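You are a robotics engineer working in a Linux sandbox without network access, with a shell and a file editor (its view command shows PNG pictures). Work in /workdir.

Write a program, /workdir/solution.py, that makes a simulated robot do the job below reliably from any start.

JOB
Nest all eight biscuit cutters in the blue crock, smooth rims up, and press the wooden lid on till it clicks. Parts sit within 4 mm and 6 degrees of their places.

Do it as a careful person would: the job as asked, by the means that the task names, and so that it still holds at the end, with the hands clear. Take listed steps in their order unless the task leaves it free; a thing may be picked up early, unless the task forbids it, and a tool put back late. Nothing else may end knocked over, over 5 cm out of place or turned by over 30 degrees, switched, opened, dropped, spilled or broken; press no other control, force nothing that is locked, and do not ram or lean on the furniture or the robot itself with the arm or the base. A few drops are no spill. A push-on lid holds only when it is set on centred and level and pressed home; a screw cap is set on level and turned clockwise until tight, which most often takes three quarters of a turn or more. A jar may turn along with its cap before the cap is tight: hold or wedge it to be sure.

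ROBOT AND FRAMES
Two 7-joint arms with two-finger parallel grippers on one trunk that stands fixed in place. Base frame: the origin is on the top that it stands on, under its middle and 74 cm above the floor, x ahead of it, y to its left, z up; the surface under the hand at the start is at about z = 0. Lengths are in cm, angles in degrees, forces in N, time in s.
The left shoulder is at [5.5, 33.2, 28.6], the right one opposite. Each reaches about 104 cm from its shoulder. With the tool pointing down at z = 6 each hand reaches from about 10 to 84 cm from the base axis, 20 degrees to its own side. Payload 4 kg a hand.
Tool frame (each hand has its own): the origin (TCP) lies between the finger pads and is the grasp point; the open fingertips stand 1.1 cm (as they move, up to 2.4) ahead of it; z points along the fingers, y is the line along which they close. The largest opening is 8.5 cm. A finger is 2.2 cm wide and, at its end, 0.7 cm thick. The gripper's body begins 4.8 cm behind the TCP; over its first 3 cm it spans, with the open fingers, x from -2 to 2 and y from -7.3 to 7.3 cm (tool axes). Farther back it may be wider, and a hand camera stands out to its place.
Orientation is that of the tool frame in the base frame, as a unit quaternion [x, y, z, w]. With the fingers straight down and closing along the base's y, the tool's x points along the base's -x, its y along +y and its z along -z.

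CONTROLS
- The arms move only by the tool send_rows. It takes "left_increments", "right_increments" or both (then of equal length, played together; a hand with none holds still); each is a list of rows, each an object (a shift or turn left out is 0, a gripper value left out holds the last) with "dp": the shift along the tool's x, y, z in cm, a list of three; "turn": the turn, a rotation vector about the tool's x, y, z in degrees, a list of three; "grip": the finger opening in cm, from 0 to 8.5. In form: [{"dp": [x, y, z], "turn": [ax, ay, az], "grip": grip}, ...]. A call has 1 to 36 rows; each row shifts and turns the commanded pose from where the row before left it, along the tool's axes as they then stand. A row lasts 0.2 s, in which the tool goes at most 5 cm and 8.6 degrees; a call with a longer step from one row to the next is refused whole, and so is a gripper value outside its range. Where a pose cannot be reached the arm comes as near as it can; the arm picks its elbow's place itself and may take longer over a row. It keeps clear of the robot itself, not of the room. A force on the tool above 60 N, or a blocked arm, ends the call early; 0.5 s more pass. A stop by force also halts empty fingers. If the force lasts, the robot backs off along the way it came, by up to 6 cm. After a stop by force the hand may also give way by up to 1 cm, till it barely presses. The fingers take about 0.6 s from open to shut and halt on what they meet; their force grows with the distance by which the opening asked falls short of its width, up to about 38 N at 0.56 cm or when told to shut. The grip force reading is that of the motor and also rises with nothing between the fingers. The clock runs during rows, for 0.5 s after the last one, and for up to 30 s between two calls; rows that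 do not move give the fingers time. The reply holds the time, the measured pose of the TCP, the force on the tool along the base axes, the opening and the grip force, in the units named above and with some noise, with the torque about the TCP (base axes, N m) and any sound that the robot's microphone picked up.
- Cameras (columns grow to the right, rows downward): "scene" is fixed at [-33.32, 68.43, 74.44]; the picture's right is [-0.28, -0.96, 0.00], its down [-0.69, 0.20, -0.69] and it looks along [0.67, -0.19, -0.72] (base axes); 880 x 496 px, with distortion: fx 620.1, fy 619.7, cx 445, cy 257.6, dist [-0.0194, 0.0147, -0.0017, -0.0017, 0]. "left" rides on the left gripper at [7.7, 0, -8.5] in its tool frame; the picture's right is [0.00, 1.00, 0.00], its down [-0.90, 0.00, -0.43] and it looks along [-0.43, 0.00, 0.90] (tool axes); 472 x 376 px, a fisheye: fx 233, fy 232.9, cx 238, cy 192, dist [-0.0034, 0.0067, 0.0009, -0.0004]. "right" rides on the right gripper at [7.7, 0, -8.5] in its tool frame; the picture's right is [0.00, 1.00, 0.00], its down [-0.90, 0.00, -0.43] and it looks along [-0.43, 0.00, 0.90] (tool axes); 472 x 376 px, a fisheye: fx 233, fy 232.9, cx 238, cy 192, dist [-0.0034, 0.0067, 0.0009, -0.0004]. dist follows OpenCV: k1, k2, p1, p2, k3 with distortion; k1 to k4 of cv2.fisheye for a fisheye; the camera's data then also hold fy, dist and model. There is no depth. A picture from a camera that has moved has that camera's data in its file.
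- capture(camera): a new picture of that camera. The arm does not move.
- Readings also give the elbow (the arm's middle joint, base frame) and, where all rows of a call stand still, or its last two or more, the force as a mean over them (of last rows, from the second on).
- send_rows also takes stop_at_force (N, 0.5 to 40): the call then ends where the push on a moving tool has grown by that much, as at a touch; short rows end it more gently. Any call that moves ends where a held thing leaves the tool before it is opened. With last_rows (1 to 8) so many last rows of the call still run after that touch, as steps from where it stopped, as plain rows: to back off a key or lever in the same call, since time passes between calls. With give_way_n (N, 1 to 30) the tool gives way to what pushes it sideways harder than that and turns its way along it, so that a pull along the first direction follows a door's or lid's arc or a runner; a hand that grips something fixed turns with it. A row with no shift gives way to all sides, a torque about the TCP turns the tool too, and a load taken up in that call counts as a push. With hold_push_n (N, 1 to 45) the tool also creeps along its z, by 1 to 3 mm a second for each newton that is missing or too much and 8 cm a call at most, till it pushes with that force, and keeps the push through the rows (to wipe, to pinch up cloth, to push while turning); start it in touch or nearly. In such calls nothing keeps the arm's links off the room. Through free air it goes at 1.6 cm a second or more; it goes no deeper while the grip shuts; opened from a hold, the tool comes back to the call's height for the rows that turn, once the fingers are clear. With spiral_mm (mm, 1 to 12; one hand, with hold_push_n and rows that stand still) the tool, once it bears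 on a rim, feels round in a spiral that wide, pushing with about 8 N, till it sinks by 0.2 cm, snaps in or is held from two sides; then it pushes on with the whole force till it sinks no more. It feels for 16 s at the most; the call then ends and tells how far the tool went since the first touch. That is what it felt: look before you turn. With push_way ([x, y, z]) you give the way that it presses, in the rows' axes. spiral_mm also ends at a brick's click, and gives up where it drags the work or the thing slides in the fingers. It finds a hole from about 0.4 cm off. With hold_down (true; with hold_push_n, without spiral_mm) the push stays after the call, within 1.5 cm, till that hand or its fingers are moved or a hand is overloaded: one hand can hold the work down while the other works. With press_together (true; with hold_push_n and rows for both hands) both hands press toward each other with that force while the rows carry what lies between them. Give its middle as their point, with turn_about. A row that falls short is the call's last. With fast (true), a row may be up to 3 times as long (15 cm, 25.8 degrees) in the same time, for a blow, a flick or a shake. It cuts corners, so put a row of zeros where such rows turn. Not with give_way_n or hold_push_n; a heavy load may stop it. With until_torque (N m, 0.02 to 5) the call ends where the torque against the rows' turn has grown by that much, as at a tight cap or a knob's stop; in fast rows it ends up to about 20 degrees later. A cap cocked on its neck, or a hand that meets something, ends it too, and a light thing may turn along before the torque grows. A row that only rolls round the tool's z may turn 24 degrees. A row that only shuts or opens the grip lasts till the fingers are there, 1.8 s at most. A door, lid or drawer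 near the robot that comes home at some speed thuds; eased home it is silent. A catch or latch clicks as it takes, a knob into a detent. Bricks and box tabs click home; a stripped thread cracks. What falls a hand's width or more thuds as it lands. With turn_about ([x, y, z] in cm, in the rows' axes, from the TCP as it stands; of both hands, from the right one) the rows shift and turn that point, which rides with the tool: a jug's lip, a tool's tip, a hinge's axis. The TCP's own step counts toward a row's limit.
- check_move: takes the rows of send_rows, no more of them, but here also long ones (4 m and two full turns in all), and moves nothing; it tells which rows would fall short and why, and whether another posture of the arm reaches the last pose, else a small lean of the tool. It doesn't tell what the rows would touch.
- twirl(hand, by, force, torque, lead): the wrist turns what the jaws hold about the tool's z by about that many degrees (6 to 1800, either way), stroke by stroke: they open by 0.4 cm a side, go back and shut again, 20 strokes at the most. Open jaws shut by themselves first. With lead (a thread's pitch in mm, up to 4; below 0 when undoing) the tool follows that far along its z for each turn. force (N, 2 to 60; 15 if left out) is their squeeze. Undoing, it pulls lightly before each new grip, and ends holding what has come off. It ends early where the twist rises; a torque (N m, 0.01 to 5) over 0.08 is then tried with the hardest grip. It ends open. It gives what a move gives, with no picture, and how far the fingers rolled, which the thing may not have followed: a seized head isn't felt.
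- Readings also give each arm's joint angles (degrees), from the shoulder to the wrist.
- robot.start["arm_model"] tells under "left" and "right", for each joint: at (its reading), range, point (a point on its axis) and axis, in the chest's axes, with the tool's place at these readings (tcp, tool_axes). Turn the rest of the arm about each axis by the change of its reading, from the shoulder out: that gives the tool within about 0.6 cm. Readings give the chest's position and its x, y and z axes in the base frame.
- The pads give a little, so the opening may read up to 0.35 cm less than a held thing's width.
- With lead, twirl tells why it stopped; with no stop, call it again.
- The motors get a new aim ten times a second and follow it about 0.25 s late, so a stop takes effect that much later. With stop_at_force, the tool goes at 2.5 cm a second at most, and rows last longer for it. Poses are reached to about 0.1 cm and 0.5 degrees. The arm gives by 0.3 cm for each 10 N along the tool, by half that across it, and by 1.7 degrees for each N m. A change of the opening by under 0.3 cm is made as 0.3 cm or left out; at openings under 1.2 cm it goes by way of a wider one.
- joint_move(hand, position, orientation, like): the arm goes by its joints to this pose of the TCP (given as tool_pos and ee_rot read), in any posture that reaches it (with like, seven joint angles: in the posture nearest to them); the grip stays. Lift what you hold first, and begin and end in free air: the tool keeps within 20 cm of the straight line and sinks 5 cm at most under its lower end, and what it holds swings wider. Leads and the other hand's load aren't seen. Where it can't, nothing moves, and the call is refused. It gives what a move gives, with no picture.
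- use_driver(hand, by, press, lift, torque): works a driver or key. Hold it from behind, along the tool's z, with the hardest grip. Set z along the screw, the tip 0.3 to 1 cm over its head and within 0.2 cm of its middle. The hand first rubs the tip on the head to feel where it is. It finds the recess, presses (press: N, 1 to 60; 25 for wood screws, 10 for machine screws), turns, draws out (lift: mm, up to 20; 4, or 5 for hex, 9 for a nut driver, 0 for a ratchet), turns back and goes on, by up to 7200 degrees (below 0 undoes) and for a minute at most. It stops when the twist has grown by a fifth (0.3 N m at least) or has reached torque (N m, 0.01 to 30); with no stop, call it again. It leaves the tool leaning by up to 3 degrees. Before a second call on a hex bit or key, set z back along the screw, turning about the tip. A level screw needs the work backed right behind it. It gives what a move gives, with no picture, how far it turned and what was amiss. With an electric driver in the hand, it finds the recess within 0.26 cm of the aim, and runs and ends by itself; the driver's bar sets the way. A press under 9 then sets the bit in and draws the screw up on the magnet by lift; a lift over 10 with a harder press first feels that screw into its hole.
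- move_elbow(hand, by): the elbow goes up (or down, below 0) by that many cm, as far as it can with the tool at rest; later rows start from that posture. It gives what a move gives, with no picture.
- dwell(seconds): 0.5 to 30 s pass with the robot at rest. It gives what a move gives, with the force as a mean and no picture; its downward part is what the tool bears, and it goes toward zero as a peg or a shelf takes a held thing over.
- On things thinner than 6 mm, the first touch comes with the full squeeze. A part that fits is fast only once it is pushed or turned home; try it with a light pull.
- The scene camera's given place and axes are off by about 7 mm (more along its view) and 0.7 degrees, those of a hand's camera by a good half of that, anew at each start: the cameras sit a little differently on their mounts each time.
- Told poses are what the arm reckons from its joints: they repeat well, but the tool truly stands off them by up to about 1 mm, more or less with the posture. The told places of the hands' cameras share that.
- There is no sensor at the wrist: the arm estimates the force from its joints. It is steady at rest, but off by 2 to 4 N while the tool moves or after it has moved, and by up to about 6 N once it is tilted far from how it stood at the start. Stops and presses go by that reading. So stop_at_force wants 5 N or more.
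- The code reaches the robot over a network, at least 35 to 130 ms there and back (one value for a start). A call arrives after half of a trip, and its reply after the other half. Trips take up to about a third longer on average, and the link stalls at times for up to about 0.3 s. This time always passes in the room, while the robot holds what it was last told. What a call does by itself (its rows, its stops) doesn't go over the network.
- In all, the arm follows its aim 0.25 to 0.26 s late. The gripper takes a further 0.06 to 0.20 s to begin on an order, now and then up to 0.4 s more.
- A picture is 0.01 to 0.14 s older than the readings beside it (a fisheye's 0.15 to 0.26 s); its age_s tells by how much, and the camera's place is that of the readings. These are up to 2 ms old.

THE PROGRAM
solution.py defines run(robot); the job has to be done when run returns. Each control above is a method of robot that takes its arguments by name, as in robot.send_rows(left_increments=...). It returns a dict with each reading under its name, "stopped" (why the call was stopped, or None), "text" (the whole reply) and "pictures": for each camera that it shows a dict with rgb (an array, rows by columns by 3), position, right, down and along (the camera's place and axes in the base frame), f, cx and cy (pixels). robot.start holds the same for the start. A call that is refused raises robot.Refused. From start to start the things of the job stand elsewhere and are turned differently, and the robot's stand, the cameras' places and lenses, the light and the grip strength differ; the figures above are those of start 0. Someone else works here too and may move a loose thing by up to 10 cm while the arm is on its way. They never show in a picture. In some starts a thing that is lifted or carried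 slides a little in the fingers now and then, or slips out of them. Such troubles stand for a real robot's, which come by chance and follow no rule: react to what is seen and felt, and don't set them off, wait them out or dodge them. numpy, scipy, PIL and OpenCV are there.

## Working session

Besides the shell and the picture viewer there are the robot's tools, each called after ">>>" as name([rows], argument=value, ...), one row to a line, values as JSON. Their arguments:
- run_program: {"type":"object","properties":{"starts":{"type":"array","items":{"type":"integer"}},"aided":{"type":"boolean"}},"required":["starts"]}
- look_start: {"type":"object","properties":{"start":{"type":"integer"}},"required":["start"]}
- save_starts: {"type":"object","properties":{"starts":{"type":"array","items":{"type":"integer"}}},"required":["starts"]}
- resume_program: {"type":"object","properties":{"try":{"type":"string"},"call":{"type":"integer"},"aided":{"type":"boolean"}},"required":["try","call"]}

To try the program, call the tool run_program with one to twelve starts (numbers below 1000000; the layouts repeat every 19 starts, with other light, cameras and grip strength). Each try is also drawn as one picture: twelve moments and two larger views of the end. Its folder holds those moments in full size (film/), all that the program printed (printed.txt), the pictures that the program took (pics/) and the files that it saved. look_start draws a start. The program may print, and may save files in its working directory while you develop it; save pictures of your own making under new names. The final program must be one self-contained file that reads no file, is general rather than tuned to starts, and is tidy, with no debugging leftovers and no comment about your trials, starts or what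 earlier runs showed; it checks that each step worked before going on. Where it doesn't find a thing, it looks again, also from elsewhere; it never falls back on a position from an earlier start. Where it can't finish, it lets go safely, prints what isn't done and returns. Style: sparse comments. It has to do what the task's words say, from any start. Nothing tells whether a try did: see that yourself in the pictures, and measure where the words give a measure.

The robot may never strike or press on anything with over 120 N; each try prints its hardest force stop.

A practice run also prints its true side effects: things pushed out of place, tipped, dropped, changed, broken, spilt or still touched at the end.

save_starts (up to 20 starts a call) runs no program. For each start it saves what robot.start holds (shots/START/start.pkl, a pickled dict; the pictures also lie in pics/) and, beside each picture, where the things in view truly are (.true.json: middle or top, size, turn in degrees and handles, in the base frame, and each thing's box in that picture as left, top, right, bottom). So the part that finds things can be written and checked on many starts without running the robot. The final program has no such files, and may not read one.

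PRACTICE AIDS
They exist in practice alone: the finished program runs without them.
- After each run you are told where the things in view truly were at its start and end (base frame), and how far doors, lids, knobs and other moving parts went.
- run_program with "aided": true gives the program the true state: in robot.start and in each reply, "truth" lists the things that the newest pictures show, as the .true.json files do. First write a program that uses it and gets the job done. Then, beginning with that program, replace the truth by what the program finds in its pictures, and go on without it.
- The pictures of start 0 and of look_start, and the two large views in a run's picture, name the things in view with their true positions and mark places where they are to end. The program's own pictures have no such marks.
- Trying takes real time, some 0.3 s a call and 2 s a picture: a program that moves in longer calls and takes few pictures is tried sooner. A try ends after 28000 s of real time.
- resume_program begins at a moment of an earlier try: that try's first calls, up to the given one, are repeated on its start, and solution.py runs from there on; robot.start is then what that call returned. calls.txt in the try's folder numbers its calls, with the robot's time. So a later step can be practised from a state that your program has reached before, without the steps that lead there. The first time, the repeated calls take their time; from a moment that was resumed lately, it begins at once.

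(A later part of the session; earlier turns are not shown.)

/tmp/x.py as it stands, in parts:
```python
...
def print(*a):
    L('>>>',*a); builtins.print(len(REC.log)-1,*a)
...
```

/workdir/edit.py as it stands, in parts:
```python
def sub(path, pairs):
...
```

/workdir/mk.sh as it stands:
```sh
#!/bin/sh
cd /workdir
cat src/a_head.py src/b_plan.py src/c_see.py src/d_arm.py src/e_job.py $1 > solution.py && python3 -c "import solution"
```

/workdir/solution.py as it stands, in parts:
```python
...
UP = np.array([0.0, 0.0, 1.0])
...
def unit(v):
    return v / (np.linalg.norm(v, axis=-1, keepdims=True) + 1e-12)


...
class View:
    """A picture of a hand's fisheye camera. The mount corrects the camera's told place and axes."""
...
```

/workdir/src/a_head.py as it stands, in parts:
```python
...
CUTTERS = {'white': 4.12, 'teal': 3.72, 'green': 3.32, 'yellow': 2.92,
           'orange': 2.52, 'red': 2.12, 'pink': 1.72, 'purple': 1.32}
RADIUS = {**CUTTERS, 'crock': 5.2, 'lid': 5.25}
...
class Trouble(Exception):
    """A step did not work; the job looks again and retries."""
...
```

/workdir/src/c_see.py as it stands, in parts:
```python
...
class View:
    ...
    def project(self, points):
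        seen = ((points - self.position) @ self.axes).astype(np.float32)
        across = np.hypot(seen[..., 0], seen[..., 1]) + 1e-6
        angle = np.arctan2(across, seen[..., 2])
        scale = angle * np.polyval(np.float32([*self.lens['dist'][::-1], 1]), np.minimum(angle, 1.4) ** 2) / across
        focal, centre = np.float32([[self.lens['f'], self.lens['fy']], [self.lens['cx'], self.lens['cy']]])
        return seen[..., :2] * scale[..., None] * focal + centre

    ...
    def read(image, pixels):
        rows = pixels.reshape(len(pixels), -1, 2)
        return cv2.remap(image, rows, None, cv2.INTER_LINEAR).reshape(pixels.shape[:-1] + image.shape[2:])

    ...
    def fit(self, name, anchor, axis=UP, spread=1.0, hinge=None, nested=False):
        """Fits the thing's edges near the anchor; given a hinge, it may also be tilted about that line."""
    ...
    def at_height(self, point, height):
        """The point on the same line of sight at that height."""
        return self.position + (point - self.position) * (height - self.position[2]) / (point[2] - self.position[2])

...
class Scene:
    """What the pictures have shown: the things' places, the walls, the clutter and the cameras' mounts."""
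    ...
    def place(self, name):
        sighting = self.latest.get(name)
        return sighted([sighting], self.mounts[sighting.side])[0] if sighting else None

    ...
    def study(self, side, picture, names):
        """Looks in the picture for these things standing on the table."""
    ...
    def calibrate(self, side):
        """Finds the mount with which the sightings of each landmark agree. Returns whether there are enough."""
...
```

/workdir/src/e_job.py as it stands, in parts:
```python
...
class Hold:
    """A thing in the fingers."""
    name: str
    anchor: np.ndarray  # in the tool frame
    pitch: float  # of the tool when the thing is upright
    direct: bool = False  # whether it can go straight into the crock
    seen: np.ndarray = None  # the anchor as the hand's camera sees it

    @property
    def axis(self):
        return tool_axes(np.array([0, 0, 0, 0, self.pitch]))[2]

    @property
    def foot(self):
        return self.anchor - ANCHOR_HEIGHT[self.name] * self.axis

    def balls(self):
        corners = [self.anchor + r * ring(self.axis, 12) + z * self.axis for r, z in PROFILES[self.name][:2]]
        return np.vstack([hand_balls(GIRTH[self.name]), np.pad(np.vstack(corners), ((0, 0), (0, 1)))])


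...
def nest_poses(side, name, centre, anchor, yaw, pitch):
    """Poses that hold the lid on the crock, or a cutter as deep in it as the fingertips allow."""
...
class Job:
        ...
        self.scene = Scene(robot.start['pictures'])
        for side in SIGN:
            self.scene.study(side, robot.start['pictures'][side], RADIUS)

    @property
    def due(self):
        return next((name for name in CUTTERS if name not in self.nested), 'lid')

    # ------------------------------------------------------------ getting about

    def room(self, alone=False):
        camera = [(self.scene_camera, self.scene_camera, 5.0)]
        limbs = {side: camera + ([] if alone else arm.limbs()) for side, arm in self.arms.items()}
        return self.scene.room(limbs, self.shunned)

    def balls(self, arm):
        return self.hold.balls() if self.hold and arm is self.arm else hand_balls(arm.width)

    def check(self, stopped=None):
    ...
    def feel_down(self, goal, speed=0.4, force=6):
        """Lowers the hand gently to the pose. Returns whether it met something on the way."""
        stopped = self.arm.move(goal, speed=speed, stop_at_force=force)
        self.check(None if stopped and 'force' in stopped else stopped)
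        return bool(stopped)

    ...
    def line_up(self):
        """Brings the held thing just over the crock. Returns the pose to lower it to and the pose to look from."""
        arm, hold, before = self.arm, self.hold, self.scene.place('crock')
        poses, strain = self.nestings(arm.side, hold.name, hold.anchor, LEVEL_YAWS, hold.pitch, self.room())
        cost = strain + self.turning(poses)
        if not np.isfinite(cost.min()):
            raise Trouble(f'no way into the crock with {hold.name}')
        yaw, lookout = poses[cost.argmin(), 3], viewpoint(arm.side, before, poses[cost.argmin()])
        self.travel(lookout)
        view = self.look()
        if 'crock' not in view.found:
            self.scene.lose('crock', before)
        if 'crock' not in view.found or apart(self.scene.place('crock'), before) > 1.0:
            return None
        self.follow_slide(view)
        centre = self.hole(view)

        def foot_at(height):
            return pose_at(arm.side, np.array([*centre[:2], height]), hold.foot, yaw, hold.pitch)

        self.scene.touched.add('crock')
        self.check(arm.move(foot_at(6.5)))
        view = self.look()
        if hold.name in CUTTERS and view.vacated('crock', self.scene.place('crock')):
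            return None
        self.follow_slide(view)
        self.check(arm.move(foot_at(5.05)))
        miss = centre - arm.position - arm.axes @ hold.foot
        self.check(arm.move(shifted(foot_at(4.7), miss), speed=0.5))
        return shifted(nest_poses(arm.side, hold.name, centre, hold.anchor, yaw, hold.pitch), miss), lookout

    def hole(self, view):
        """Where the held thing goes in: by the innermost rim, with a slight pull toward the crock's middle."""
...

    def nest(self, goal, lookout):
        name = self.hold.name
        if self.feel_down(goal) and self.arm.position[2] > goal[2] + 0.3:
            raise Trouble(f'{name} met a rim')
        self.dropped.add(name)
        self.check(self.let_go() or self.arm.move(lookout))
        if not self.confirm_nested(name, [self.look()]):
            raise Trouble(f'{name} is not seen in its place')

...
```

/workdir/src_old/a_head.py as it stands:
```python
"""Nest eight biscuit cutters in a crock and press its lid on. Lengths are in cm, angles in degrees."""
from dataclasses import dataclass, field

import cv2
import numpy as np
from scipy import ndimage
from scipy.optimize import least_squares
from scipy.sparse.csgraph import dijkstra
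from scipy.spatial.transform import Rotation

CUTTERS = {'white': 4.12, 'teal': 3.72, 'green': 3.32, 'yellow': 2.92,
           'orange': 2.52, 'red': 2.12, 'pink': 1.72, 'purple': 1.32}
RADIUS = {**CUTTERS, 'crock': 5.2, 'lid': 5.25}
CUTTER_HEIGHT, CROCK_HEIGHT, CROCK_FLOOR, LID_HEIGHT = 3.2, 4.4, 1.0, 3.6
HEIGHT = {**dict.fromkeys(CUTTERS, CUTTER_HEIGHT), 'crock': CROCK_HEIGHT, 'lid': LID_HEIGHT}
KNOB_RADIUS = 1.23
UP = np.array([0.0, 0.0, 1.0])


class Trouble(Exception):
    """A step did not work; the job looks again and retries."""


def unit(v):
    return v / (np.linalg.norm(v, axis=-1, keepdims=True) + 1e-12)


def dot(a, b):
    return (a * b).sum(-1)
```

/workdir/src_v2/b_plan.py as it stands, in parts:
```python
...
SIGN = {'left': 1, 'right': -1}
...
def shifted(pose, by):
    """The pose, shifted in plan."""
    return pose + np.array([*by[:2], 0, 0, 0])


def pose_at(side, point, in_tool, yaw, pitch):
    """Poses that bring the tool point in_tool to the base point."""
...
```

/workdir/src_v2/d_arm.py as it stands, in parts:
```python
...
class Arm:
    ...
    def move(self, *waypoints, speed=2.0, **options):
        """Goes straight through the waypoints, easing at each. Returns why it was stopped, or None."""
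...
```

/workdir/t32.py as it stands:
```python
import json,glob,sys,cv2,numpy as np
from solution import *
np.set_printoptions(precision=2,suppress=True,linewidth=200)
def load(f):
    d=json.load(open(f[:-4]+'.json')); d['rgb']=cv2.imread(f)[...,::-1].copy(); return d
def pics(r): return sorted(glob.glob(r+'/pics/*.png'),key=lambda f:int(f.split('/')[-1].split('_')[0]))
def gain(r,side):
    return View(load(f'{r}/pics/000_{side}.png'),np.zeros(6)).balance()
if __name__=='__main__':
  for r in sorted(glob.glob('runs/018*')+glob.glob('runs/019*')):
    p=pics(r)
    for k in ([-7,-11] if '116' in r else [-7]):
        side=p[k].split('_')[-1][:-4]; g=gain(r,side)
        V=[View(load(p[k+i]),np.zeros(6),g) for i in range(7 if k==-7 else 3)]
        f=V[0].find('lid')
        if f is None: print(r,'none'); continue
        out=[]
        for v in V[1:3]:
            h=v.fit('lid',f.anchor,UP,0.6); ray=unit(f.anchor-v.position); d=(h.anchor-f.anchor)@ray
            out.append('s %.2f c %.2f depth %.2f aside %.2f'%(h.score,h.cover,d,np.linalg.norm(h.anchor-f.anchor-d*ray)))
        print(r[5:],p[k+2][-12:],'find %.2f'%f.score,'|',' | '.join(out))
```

View /workdir/v/strip.png

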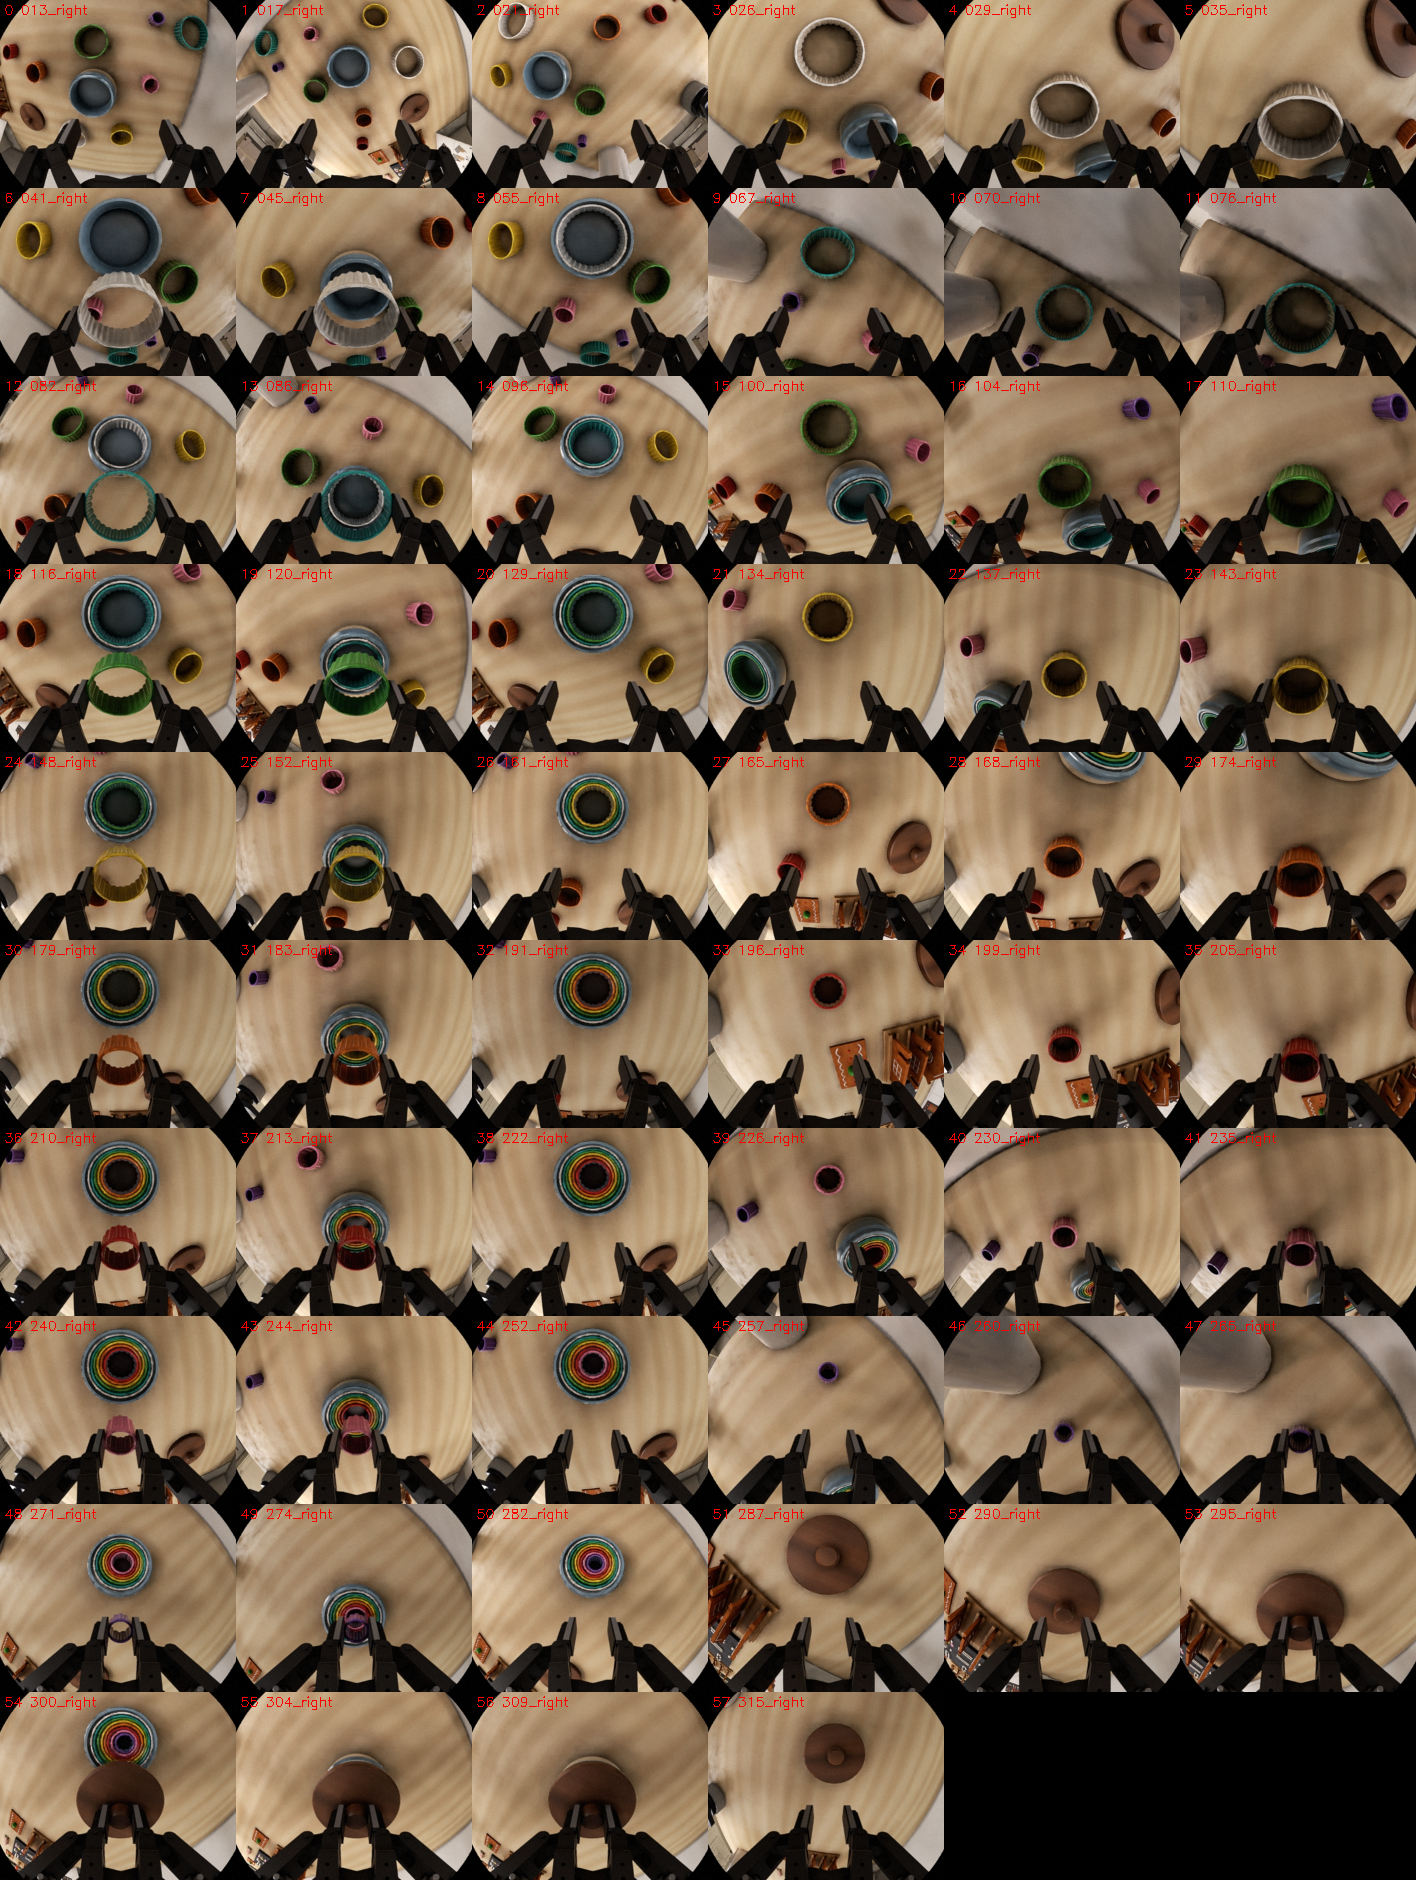

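```bash
cd /workdir && cat > t43.py <<'E'
import sys
from t32 import *
r='runs/'+sys.argv[1]
P=[p for p in pics(r) if 'scene' not in p]
S=Scene({s:load(f'{r}/pics/000_{s}.png') for s in SIGN})
nested=[]
for i,p in enumerate(P):
    side=p.split('_')[-1][:-4]
    names=[n for n in RADIUS] if i<5 else ['crock']
    v=S.study(side,load(p),names)
    if i==4: S.calibrate(side); print('mount',S.mounts[side])
    if i<5 or 'crock' not in v.found: continue
    c=S.place('crock')
    if np.linalg.norm(v.project(c)-[238,110])>70: continue
    out=[]
    for n in CUTTERS:
        f=v.fit(n,np.array([*c[:2],4.12]),spread=0.6,nested=True)
        if f.score>0.35 and f.cover>0.6: out.append(n[:2]+str(((v.at_height(f.anchor,4.12)-c)[:2]*10).round(1)))
    print(p.split('/')[-1][:3],c[:2],' '.join(out))
E
python3 t43.py 023_start214
```

```text
Traceback (most recent call last):
  File "/workdir/t43.py", line 10, in <module>
    v=S.study(side,load(p),names)
  File "/workdir/solution.py", line 1397, in wrapped
    L('      see',len(REC.log)-1,self.mounts[side],self.walls,' '.join(f'{n}{(self.place(n)-tr(n))[:2] if tr(n) is not None else self.place(n)[:2].round(1)}' for n in found))
                      ^^^
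NameError: name 'REC' is not defined. Did you mean: 'Rec'?
```

```bash
cd /workdir && ./mk.sh && python3 t43.py 023_start214
```

```text
mount [-0.12 -0.24  0.22  0.44 -0.01 -0.63]
041 [36.2  20.37] 
055 [36.16 20.36] wh[0.8 0.7]
082 [36.14 20.37] wh[0.4 1.2]
096 [36.18 20.35] wh[0.5 1.4] te[1.7 1.9]
116 [36.17 20.39] wh[0.4 0.9] te[1.6 1.1]
129 [36.17 20.36] wh[0.5 0.9] te[1.  0.8] gr[1.  2.1]
148 [36.19 20.38] wh[0.4 1.3] te[1.4 1.3] gr[0.8 2.5]
161 [36.2  20.37] wh[0.5 1.2] te[1.5 1.6] gr[0.8 2.3] ye[1.5 3.4]
179 [36.23 20.33] wh[-0.   1.3] te[0.6 0.9] gr[0.3 2.3] ye[1.  3.4]
191 [36.18 20.32] wh[0.3 1.7] te[1.  1.5] gr[1.  2.5] ye[1.4 3.6] or[1.6 3.6]
210 [36.2  20.33] wh[0.5 1.6] te[1.5 1.8] gr[0.7 2.9] ye[1.6 3.7] or[1.7 3.6]
222 [36.18 20.36] wh[0.2 1.5] te[1.2 1.7] gr[0.8 2.5] ye[1.3 3.5] or[1.6 3.4] re[1.9 2.8] pi[2.  2.8]
240 [36.22 20.37] wh[0.1 1.3] te[0.7 0.8] gr[0.6 2.4] ye[1.  3.3] or[1.4 3.3] re[1.6 2.7] pi[1.7 2.6]
252 [36.19 20.33] wh[0.4 1.6] te[1.2 1.9] gr[0.8 2.6] ye[1.3 3.7] or[1.6 3.7] re[2.2 3.1] pi[1.8 3.1] pu[1.9 3.3]
271 [36.14 20.34] wh[0.7 1.5] te[0.6 2. ] gr[1.1 2.4] ye[1.7 3.4] or[1.8 3.4] re[2.2 2.2] pi[2.2 3. ]
282 [36.1  20.33] wh[0.8 1.5] te[1.8 2.4] gr[1.3 2.5] ye[1.9 3.6] or[2.1 3.5] re[3.  2.6] pi[3.1 3.7] pu[3.6 4.2]
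300 [36.16 20.29] wh[0.1 1.6] te[0.4 1.6] gr[0.7 2.7] ye[1.5 3.7] or[1.5 3.6] re[2.1 2.3] pi[2.4 3.7] pu[3.3 4.4]
```

```bash
cd /workdir && cat > t44.py <<'E'
import pickle,glob,re,sys,numpy as np
from solution import *
np.set_printoptions(precision=2,suppress=True,linewidth=200)
rows=[]
for run in sorted(sum([glob.glob(f'runs/{p}_*') for p in sys.argv[1:]],[])):
    try: log=pickle.load(open(run+'/log.pkl','rb'))
    except Exception as e: continue
    caps=[(i,n,k,r) for i,(n,k,r) in enumerate(log) if n.startswith('capture')]
    for i,(n,k,r) in enumerate(log):
        if not (n.startswith('send_rows:nest/feel_down')): continue
        H=r['hold']
        if not H or H.get('seen') is None: continue
        side='left' if 'left_increments' in k else 'right'
        p=np.array(r[side+'_tool_pos']); R=Rotation.from_quat(r[side+'_ee_rot']).as_matrix()
        nxt=next((c for c in caps if c[0]>i),None)
        prv=[c for c in caps if c[0]<i][-2]
        if not nxt or 'nest' not in nxt[1]: continue
        v=View(nxt[3]['pictures'][side],nxt[3]['mount'],nxt[3]['gain'])
        a=p+R@H['anchor']; name=H['name']
        f=v.fit(name,np.array([*a[:2],4.12]),spread=0.6,nested=True)
        if f.score<0.35 or abs(f.anchor[2]-4.12)>0.6: continue
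        m=v.at_height(f.anchor,4.12)
        y=R[:,1]*[1,1,0]; y=unit(y); x=np.cross(y,-UP)
        # where camera sees held thing
        r0=prv[3]; v0=View(r0['pictures'][side],r0['mount'],r0['gain'])
        p0=np.array(r0[side+'_tool_pos']); R0=Rotation.from_quat(r0[side+'_ee_rot']).as_matrix()
        seen=(v0.position+v0.axes@H['seen']-p0)@R0-H['anchor']
        rows.append((run,name,side,H['pitch'],10*(m-a)@x,10*(m-a)@y,10*seen[1],bool(r['stopped'])))
    print(run,len(rows),flush=True)
pickle.dump(rows,open('/tmp/bias.pkl','wb'))
E
time python3 t44.py 008 009 012 014 015 016 017 020 022 024 | tail -3
python3 - <<'E'
import pickle,numpy as np
np.set_printoptions(precision=2,suppress=True,linewidth=200)
R=pickle.load(open('/tmp/bias.pkl','rb'))
runs=sorted({(r[0],r[2]) for r in R})
B=[]
for u in runs:
    a=np.array([r[4:7] for r in R if (r[0],r[2])==u])
    if len(a)>=4: print(u,len(a),a.mean(0),a.std(0,ddof=1)); B.append(np.r_[a.mean(0),a.std(0,ddof=1)])
B=np.array(B); print('mean',B.mean(0),'std',B.std(0),'corr',np.corrcoef(B[:,1],B[:,2])[0,1])
a=np.array([r[3:7] for r in R]); print(np.corrcoef(a.T)); print(a.std(0)); print('stopped',sum(r[7] for r in R),len(R))
for n in ['white','teal','green','yellow','orange','red','pink','purple']:
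    a=np.array([r[4:7] for r in R if r[1]==n]); print(n,a.mean(0),a.std(0),abs(a).max(0))
E
```

```text
runs/014_start4 0
runs/014_start6 0
runs/014_start9 0Traceback (most recent call last):
  File "/workdir/t44.py", line 26, in <module>
    p0=np.array(r0[side+'_tool_pos']); R0=Rotation.from_quat(r0[side+'_ee_rot']).as_matrix()
                ~~^^^^^^^^^^^^^^^^^^
KeyError: 'right_tool_pos'

real	0m4.521s
user	0m1.586s
sys	0m0.837s
Traceback (most recent call last):
  File "<stdin>", line 3, in <module>
FileNotFoundError: [Errno 2] No such file or directory: '/tmp/bias.pkl'
```

```bash
cd /workdir && python3 - <<'E'
import re
s=open('t44.py').read()
s=s.replace("p0=np.array(r0[side+'_tool_pos']); R0=Rotation.from_quat(r0[side+'_ee_rot']).as_matrix()","q=log[prv[0]-1][2]; p0=np.array(q[side+'_tool_pos']); R0=Rotation.from_quat(q[side+'_ee_rot']).as_matrix()")
open('t44.py','w').write(s)
E
time python3 t44.py 015 016 017 018 019 020 022 024 | tail -3
cat > t45.py <<'E'
import pickle,numpy as np
np.set_printoptions(precision=2,suppress=True,linewidth=200)
R=pickle.load(open('/tmp/bias.pkl','rb'))
runs=sorted({(r[0],r[2]) for r in R})
B=[]
for u in runs:
    a=np.array([r[4:7] for r in R if (r[0],r[2])==u])
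    if len(a)>=4: print(u,len(a),a.mean(0),a.std(0,ddof=1)); B.append(np.r_[a.mean(0),a.std(0,ddof=1)])
B=np.array(B); print('mean',B.mean(0),'std',B.std(0),'corr',np.corrcoef(B[:,1],B[:,2])[0,1])
a=np.array([r[3:7] for r in R]); print(np.corrcoef(a.T)); print(a.std(0)); print('stopped',sum(r[7] for r in R),len(R))
for n in ['white','teal','green','yellow','orange','red','pink','purple']:
    a=np.array([r[4:7] for r in R if r[1]==n]); print(n,a.mean(0),a.std(0),abs(a).max(0))
E
python3 t45.py
```

```text
runs/022_start206 134
runs/024_start207 142
runs/024_start214 150
('runs/015_start16', 'right') 8 [-0.06  0.23  0.08] [0.4  0.73 0.41]
('runs/015_start29', 'right') 8 [0.07 0.57 0.8 ] [0.51 0.28 0.29]
('runs/015_start32', 'left') 7 [ 0.19 -0.43 -0.02] [0.91 0.54 0.51]
('runs/015_start41', 'right') 8 [0.03 0.01 0.19] [0.52 0.56 0.22]
('runs/015_start49', 'right') 8 [-0.17 -0.25 -0.01] [0.87 0.65 0.44]
('runs/015_start52', 'right') 8 [-0.06 -0.19 -0.13] [0.36 0.28 0.14]
('runs/016_start0', 'left') 7 [0.28 0.24 0.11] [0.36 0.95 0.34]
('runs/016_start3', 'right') 8 [0.18 0.18 0.27] [0.38 0.82 0.29]
('runs/016_start5', 'right') 8 [-0.29 -0.02  0.22] [1.61 0.49 0.31]
('runs/016_start8', 'right') 7 [-0.37 -0.47 -0.31] [1.3  0.87 0.32]
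('runs/017_start10', 'right') 8 [-0.1  -0.45  0.13] [0.44 0.33 0.48]
('runs/017_start13', 'left') 7 [0.26 0.39 0.23] [0.6  0.58 0.36]
('runs/017_start14', 'right') 8 [-0.25  0.43  0.25] [0.49 0.7  0.27]
('runs/017_start17', 'right') 7 [-0.04  0.16  0.04] [0.82 0.44 0.24]
('runs/017_start2', 'left') 4 [-0.15  0.43  0.57] [0.15 0.23 0.33]
('runs/022_start205', 'left') 8 [ 0.11 -0.13 -0.27] [0.64 0.43 0.54]
('runs/022_start206', 'right') 8 [ 0.05 -0.17 -0.2 ] [0.58 0.25 0.27]
('runs/024_start207', 'right') 8 [0.12 0.39 0.72] [0.58 0.42 0.38]
('runs/024_start214', 'right') 8 [0.19 0.11 0.41] [0.4  0.17 0.24]
mean [0.   0.06 0.16 0.63 0.51 0.34] std [0.18 0.31 0.3  0.34 0.23 0.1 ] corr 0.7536835989692693
[[ 1.   -0.05 -0.07 -0.03]
 [-0.05  1.    0.03  0.02]
 [-0.07  0.03  1.    0.45]
 [-0.03  0.02  0.45  1.  ]]
[12.94  0.68  0.6   0.44]
stopped 0 150
white [-0.06  0.18  0.3 ] [0.5  0.46 0.4 ] [1.36 1.37 1.09]
teal [ 0.3  -0.01  0.16] [0.68 0.81 0.42] [1.79 1.89 0.86]
green [0.02 0.16 0.12] [0.31 0.35 0.33] [0.79 0.75 0.82]
yellow [0.15 0.1  0.17] [0.5  0.75 0.37] [1.94 2.05 0.69]
orange [-0.15  0.01  0.22] [0.86 0.73 0.47] [2.98 1.94 1.34]
red [-0.    0.02  0.08] [0.72 0.53 0.57] [2.5  0.95 1.21]
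pink [-0.13 -0.06  0.19] [0.89 0.5  0.42] [3.39 1.12 0.9 ]
purple [-0.1  -0.03  0.02] [0.66 0.45 0.38] [1.78 1.07 0.76]
real	0m21.828s
user	0m19.005s
sys	0m0.921s
```

```bash
cd /workdir && cp -r src src_v3 && grep -n "def shifted" -A4 src/b_plan.py && cat edit.py && python3 - <<'E'
from edit import sub
sub('src/e_job.py',[
('''        """Brings the held thing just over the crock. Returns the pose to lower it to and the pose to look from."""
''','''        """Brings the held thing just over the crock. Returns a pose down in it, its middle and a pose to look from."""
'''),
('''        centre = self.hole(view)

        def foot_at(height):
            return pose_at(arm.side, np.array([*centre[:2], height]), hold.foot, yaw, hold.pitch)
''','''        middle, hole = self.scene.place('crock'), self.hole(view)

        def foot_at(height):
            return pose_at(arm.side, np.array([*hole[:2], height]), hold.foot, yaw, hold.pitch)
'''),
('''        miss = centre - arm.position - arm.axes @ hold.foot
        self.check(arm.move(shifted(foot_at(4.7), miss), speed=0.5))
        return shifted(nest_poses(arm.side, hold.name, centre, hold.anchor, yaw, hold.pitch), miss), lookout
''','''        miss = hole - self.foot
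        self.check(arm.move(shifted(foot_at(4.7), miss), speed=0.5))
        return shifted(nest_poses(arm.side, hold.name, hole, hold.anchor, yaw, hold.pitch), miss), middle, lookout
'''),
('''    def nest(self, goal, lookout):
        name = self.hold.name
        if self.feel_down(goal) and self.arm.position[2] > goal[2] + 0.3:
            raise Trouble(f'{name} met a rim')
''','''    def nest(self, goal, middle, lookout):
        name = self.hold.name
        if self.feel_down(goal) and self.arm.position[2] > goal[2] + 0.3:
            raise Trouble(f'{name} met a rim')
        # Going over to the middle also nudges back any outer cutter that has landed off it.
        self.feel_down(shifted(self.arm.pose, middle - self.foot))
'''),
('''    # ------------------------------------------------------------ getting about
''','''    @property
    def foot(self):
        """Where the middle of the held thing's underside is."""
        return self.arm.position + self.arm.axes @ self.hold.foot

    # ------------------------------------------------------------ getting about
'''),
])
E
cat > dev_skew.py <<'E'

_nest=Job.nest
def _skewed(self,goal,middle,lookout):
    k=len(self.nested)
    if k in (0,1,2,4,5):
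        middle=middle+np.array([0.1,0.12,0])*(k+1 if k<3 else k-2)
    return _nest(self,goal,middle,lookout)
Job.nest=_skewed
E
./mk.sh "dev_log.py dev_skew.py" && echo built && awk 'length>120' src/e_job.py
```

```text
27:def shifted(pose, by):
28-    """The pose, shifted in plan."""
29-    return pose + np.array([*by[:2], 0, 0, 0])
30-
31-
def sub(path, pairs):
    s=open(path).read()
    for a,b in pairs:
        if isinstance(a,tuple):
            i=s.index(a[0]); j=s.index(a[1],i); s=s[:i]+b+s[j:]
        else:
            assert s.count(a)==1,(path,a,s.count(a)); s=s.replace(a,b)
    open(path,'w').write(s)
built
```

>>> run_program(starts=[214,3,9], aided=true)

```text
start 214: the program ran to its end; ended at 503 s after 356 calls; force stops 0; side effects: none; picture: runs/025_start214/film.png
truly, at the start (base frame, cm): stoneware crock middle [36.2, 20.3, 2.2], turned -98.0 degrees; white biscuit cutter middle [50.0, 14.1, 1.6], turned 99.0 degrees; teal biscuit cutter middle [19.6, 40.4, 1.6], turned 143.0 degrees; green biscuit cutter middle [25.1, 19.7, 1.6], turned -1.0 degrees; yellow biscuit cutter middle [47.8, 28.0, 1.6], turned 91.0 degrees; orange biscuit cutter middle [31.9, 5.3, 1.6], turned 30.0 degrees; red biscuit cutter middle [26.1, -4.7, 1.6], turned 36.0 degrees; pink biscuit cutter middle [32.7, 32.4, 1.6], turned -27.0 degrees; purple biscuit cutter middle [19.0, 31.8, 1.6], turned -33.0 degrees; wooden lid middle [47.5, -1.5, 1.8], turned 20.0 degrees; gingerbread door gable middle [42.4, -18.8, 5.2], turned -90.0 degrees; gingerbread side wall middle [38.6, -18.8, 3.6], turned -90.0 degrees; gingerbread side wall middle [34.8, -18.8, 3.6], turned -90.0 degrees; gingerbread back gable middle [46.2, -18.8, 5.2], turned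 -90.0 degrees; wall biscuit holder middle [40.5, -18.8, 0.9], turned -90.0 degrees; gingerbread roof panel middle [27.0, -18.8, 1.1], turned 0.0 degrees
truly, at the end (base frame, cm): stoneware crock middle [36.2, 20.4, 2.2], turned -98.0 degrees; white biscuit cutter middle [36.3, 20.5, 2.6], turned 104.0 degrees; teal biscuit cutter middle [36.3, 20.5, 2.6], turned 145.0 degrees; green biscuit cutter middle [36.3, 20.4, 2.6], turned -2.0 degrees; yellow biscuit cutter middle [36.3, 20.5, 2.6], turned 99.0 degrees; orange biscuit cutter middle [36.4, 20.6, 2.6], turned 30.0 degrees; red biscuit cutter middle [36.3, 20.4, 2.6], turned 37.0 degrees; pink biscuit cutter middle [36.2, 20.4, 2.6], turned -71.0 degrees; purple biscuit cutter middle [36.2, 20.3, 2.6], turned -28.0 degrees; wooden lid middle [36.2, 20.4, 5.4], turned 20.0 degrees; gingerbread side wall middle [34.8, -18.8, 3.6], turned -90.0 degrees; gingerbread side wall middle [38.6, -18.8, 3.6], turned -90.0 degrees; gingerbread door gable middle [42.4, -18.8, 5.2], turned -90.0 degrees; gingerbread back gable middle [46.2, -18.8, 5.2], turned -90.0 degrees; wall biscuit holder middle [40.5, -18.8, 0.9], turned -90.0 degrees; gingerbread roof panel middle [27.0, -18.8, 1.1], turned 0.0 degrees
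219 Trying again: pink met a rim
273 Trying again: purple slipped out of the fingers
356 All eight cutters are nested and the lid has clicked home.

start 3: the program ran to its end; ended at 393 s after 279 calls; force stops 0; side effects: none; picture: runs/025_start3/film.png
truly, at the start (base frame, cm): stoneware crock middle [35.1, 13.3, 2.2], turned -98.0 degrees; white biscuit cutter middle [58.8, 21.0, 1.6], turned 72.0 degrees; teal biscuit cutter middle [45.4, 28.3, 1.6], turned -99.0 degrees; green biscuit cutter middle [23.1, 3.5, 1.6], turned 173.0 degrees; yellow biscuit cutter middle [21.1, 22.6, 1.6], turned -123.0 degrees; orange biscuit cutter middle [31.0, -5.9, 1.6], turned 40.0 degrees; red biscuit cutter middle [21.6, 11.7, 1.6], turned 55.0 degrees; pink biscuit cutter middle [31.3, 39.9, 1.6], turned 100.0 degrees; purple biscuit cutter middle [42.2, -0.2, 1.6], turned -164.0 degrees; wooden lid middle [58.5, 3.2, 1.8], turned 45.0 degrees; gingerbread door gable middle [42.4, -18.8, 5.2], turned -90.0 degrees; gingerbread side wall middle [38.6, -18.8, 3.6], turned -90.0 degrees; gingerbread side wall middle [34.8, -18.8, 3.6], turned -90.0 degrees; gingerbread back gable middle [46.2, -18.8, 5.2], turned -90.0 degrees; wall biscuit holder middle [40.5, -18.8, 0.9], turned -90.0 degrees; gingerbread roof panel middle [27.0, -18.8, 1.1], turned 0.0 degrees
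truly, at the end (base frame, cm): stoneware crock middle [35.2, 13.5, 2.2], turned -97.0 degrees; white biscuit cutter middle [35.3, 13.6, 2.6], turned 73.0 degrees; teal biscuit cutter middle [35.4, 13.7, 2.6], turned -100.0 degrees; green biscuit cutter middle [35.3, 13.6, 2.6], turned 173.0 degrees; yellow biscuit cutter middle [35.3, 13.5, 2.6], turned -124.0 degrees; orange biscuit cutter middle [35.4, 13.6, 2.6], turned 39.0 degrees; red biscuit cutter middle [35.3, 13.6, 2.6], turned 56.0 degrees; pink biscuit cutter middle [35.3, 13.5, 2.6], turned 105.0 degrees; purple biscuit cutter middle [35.2, 13.4, 2.6], turned -163.0 degrees; wooden lid middle [35.2, 13.5, 5.4], turned 45.0 degrees; gingerbread side wall middle [34.8, -18.8, 3.6], turned -90.0 degrees; gingerbread side wall middle [38.6, -18.8, 3.6], turned -90.0 degrees; gingerbread door gable middle [42.4, -18.8, 5.2], turned -90.0 degrees; gingerbread back gable middle [46.2, -18.8, 5.2], turned -90.0 degrees; wall biscuit holder middle [40.5, -18.8, 0.9], turned -90.0 degrees; gingerbread roof panel middle [27.0, -18.8, 1.1], turned 0.0 degrees
279 All eight cutters are nested and the lid has clicked home.

start 9: the program ran to its end; ended at 391 s after 284 calls; force stops 0; side effects: none; picture: runs/025_start9/film.png
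truly, at the start (base frame, cm): stoneware crock middle [35.4, 12.9, 2.2], turned 167.0 degrees; white biscuit cutter middle [56.3, 21.5, 1.6], turned -68.0 degrees; teal biscuit cutter middle [19.9, 17.6, 1.6], turned -62.0 degrees; green biscuit cutter middle [43.2, 25.0, 1.6], turned 4.0 degrees; yellow biscuit cutter middle [31.5, 35.8, 1.6], turned 59.0 degrees; orange biscuit cutter middle [37.5, -0.7, 1.6], turned 107.0 degrees; red biscuit cutter middle [32.9, 24.0, 1.6], turned -158.0 degrees; pink biscuit cutter middle [19.1, 5.5, 1.6], turned 62.0 degrees; purple biscuit cutter middle [23.2, 33.3, 1.6], turned 57.0 degrees; wooden lid middle [55.3, 5.4, 1.8], turned 61.0 degrees; gingerbread door gable middle [42.4, -18.8, 5.2], turned -90.0 degrees; gingerbread side wall middle [38.6, -18.8, 3.6], turned -90.0 degrees; gingerbread side wall middle [34.8, -18.8, 3.6], turned -90.0 degrees; gingerbread back gable middle [46.2, -18.8, 5.2], turned -90.0 degrees; wall biscuit holder middle [40.5, -18.8, 0.9], turned -90.0 degrees; gingerbread roof panel middle [27.0, -18.8, 1.1], turned 0.0 degrees
truly, at the end (base frame, cm): stoneware crock middle [29.4, 15.1, 2.2], turned 167.0 degrees; white biscuit cutter middle [29.4, 15.3, 2.6], turned -69.0 degrees; teal biscuit cutter middle [29.5, 15.3, 2.6], turned -63.0 degrees; green biscuit cutter middle [29.4, 15.2, 2.6], turned 3.0 degrees; yellow biscuit cutter middle [29.5, 15.3, 2.6], turned 58.0 degrees; orange biscuit cutter middle [29.5, 15.3, 2.6], turned 107.0 degrees; red biscuit cutter middle [29.4, 15.2, 2.6], turned -156.0 degrees; pink biscuit cutter middle [29.4, 15.2, 2.6], turned 62.0 degrees; purple biscuit cutter middle [29.4, 15.2, 2.6], turned 43.0 degrees; wooden lid middle [29.4,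 15.1, 5.4], turned 61.0 degrees; gingerbread side wall middle [34.8, -18.8, 3.6], turned -90.0 degrees; gingerbread side wall middle [38.6, -18.8, 3.6], turned -90.0 degrees; gingerbread roof panel middle [27.0, -18.8, 1.1], turned 0.0 degrees; gingerbread door gable middle [42.4, -18.8, 5.2], turned -90.0 degrees; wall biscuit holder middle [40.5, -18.8, 0.9], turned -90.0 degrees; gingerbread back gable middle [46.2, -18.8, 5.2], turned -90.0 degrees
284 All eight cutters are nested and the lid has clicked home.
```

```bash
cd /workdir && for s in 214 3 9; do echo == $s; grep -E "NEST|>>>" runs/025_start$s/dev.txt | cut -c1-120 | awk '!/False/' | uniq -w 17; done; awk '$1>=205 && $1<=222 || /HELD pink|>>>/' runs/025_start214/dev.txt | cut -c1-230 | head -40
```

```text
== 214
      NEST white True [-0.06 -0.09] z 4.14 s 0.78 c 1.00 true [-0.1 -0.1  0.4]
      NEST teal True [-0.08  0.15] z 4.17 s 0.66 c 1.00 true [-0.1  0.1  0.4]
      NEST green True [0.09 0.06] z 4.17 s 0.61 c 1.00 true [0.1 0.  0.4]
      NEST yellow True [0.05 0.02] z 4.15 s 0.76 c 1.00 true [0.1 0.  0.4]
      NEST orange True [0.17 0.24] z 4.20 s 0.64 c 1.00 true [0.2 0.2 0.4]
      NEST red True [0.18 0.27] z 3.96 s 0.58 c 1.00 true [0.2 0.2 0.4]
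>>> Trying again: pink met a rim
      NEST red True [0.22 0.21] z 4.03 s 0.61 c 1.00 true [0.2 0.2 0.4]
      NEST pink True [0.04 0.01] z 4.12 s 0.72 c 1.00 true [0.  0.  0.4]
>>> Trying again: purple slipped out of the fingers
      NEST pink True [0.03 0.05] z 4.12 s 0.77 c 1.00 true [0.  0.  0.4]
      NEST purple True [ 0.02 -0.  ] z 3.84 s 0.68 c 1.00 true [ 0.  -0.1  0.4]
>>> All eight cutters are nested and the lid has clicked home.
== 3
      NEST white True [0.1  0.08] z 4.06 s 0.75 c 1.00 true [0.1 0.1 0.4]
      NEST teal True [0.1  0.15] z 4.04 s 0.60 c 1.00 true [0.1 0.2 0.4]
      NEST green True [0.1  0.34] z 4.15 s 0.56 c 1.00 true [0.1 0.4 0.4]
      NEST yellow True [0.04 0.02] z 4.14 s 0.72 c 1.00 true [0.  0.  0.4]
      NEST orange True [ 0.16 -0.1 ] z 4.06 s 0.67 c 1.00 true [ 0.1 -0.1  0.4]
      NEST red True [0.22 0.14] z 4.08 s 0.58 c 1.00 true [0.1 0.2 0.4]
      NEST pink True [0.12 0.1 ] z 4.09 s 0.77 c 1.00 true [0.1 0.1 0.4]
      NEST purple True [-0.    0.01] z 3.77 s 0.59 c 1.00 true [-0.1  0.   0.4]
>>> All eight cutters are nested and the lid has clicked home.
== 9
      NEST white True [ 0.1  -0.01] z 4.09 s 0.77 c 1.00 true [0.  0.1 0.4]
      NEST teal True [0.28 0.22] z 4.30 s 0.62 c 1.00 true [0.1 0.2 0.4]
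      NEST green True [0.17 0.26] z 4.09 s 0.61 c 1.00 true [0.1 0.3 0.4]
      NEST yellow True [-0.04  0.08] z 4.06 s 0.76 c 1.00 true [-0.1  0.1  0.4]
      NEST orange True [0.19 0.12] z 3.98 s 0.68 c 1.00 true [0.1 0.1 0.4]
      NEST red True [0.38 0.46] z 4.17 s 0.57 c 1.00 true [0.3 0.4 0.4]
      NEST pink True [0.02 0.1 ] z 4.02 s 0.73 c 1.00 true [0.  0.1 0.4]
      NEST purple True [0.04 0.13] z 3.87 s 0.62 c 1.00 true [0.  0.1 0.4]
>>> All eight cutters are nested and the lid has clicked home.
205  294.2 r pick/close_in/feel_down/move [32.66 32.41  4.12] ph 0 [67 72 -2 31  2 78  7] w 4.71 F [1.6, 0.8, -0.8]    
206  295.8 r pick/close_in/grip           [32.66 32.42  4.14] ph 0 [67 72 -2 31  2 77  7] w 3.36 F [1.6, 0.9, -0.9]    
209  298.7 r pick/lift/move               [32.65 32.42  7.14] ph 0 [67 70 -2 29  2 81  7] w 3.36 F [0.1, -1.1, -0.9] | pink [-0.03 -0.04  0.  ] t0   
210  300.1 r pick/lift/move               [32.66 32.44  9.68] ph 0 [67 69 -2 26  2 85  7] w 3.36 F [0.4, -0.5, -2.0] | pink [-0.03  0.05  0.04] t0   
211  303.4 r line_up/travel/swing/joint_move [34.43 13.56 10.5 ] ph 0 [58 43 -2 82  1 55 15] w 3.36 F [0.2, -0.2, -0.3] | pink [-0.07 -0.02 -0.04] t0   
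      HELD pink raw [ 0.2  -0.06 -0.29] s0.51  left [ 0.02 -0.03  0.04] 0
214  306.7 r line_up/move                 [36.39 20.62 10.61] ph 0 [60 52 -2 63  1 65 14] w 3.36 F [0.2, 0.1, -1.8] | pink [-0.02  0.01 -0.03] t0   
      HELD pink raw [ 0.31 -0.05 -0.4 ] s0.44 SLID left [-0.3  -0.    0.37] 0
217  309.3 r line_up/move                 [36.4  20.32  8.75] ph 0 [59 53 -2 65  2 62 14] w 3.36 F [0.0, 0.7, -1.1] | pink [-0.33  0.    0.41] t0   
218  310.4 r line_up/move                 [36.27 20.27  8.46] ph 0 [60 53 -2 65  2 62 14] w 3.36 F [-0.4, 0.7, -0.9] | pink [-0.27  0.02  0.42] t0   
219  311.8 r _skewed/nest/feel_down/move  [36.26 20.31  8.31] ph 0 [60 53 -2 65  2 62 14] w 3.36 F [-0.3, 0.1, -1.0] | pink [-0.31  0.04  0.37] t1  stopped in row 4 (right hand): the force on the tool changed by as much as was ask
>>> Trying again: pink met a rim
220  313.4 r back_off/move                [36.28 20.3  11.08] ph 0 [59 51 -2 64  2 65 14] w 3.36 F [-0.6, 0.6, -2.2] | pink [-0.31  0.02  0.34] t1   
221  316.4 r set_down/travel/swing/joint_move [44.74 23.87  9.26] ph -0 [ 56  65   1  37   0  79 -26] w 3.36 F [-0.6, -0.5, -0.6] | pink [-0.32 -0.05  0.42] t1   
      HELD pink raw [-0.11 -0.01  0.19] s0.49  left [-0.05 -0.01  0.02] 0
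      HELD pink raw [-0.06  0.01  0.14] s0.46  left [-0.05  0.03  0.02] 0
>>> Trying again: purple slipped out of the fingers
>>> All eight cutters are nested and the lid has clicked home.
```

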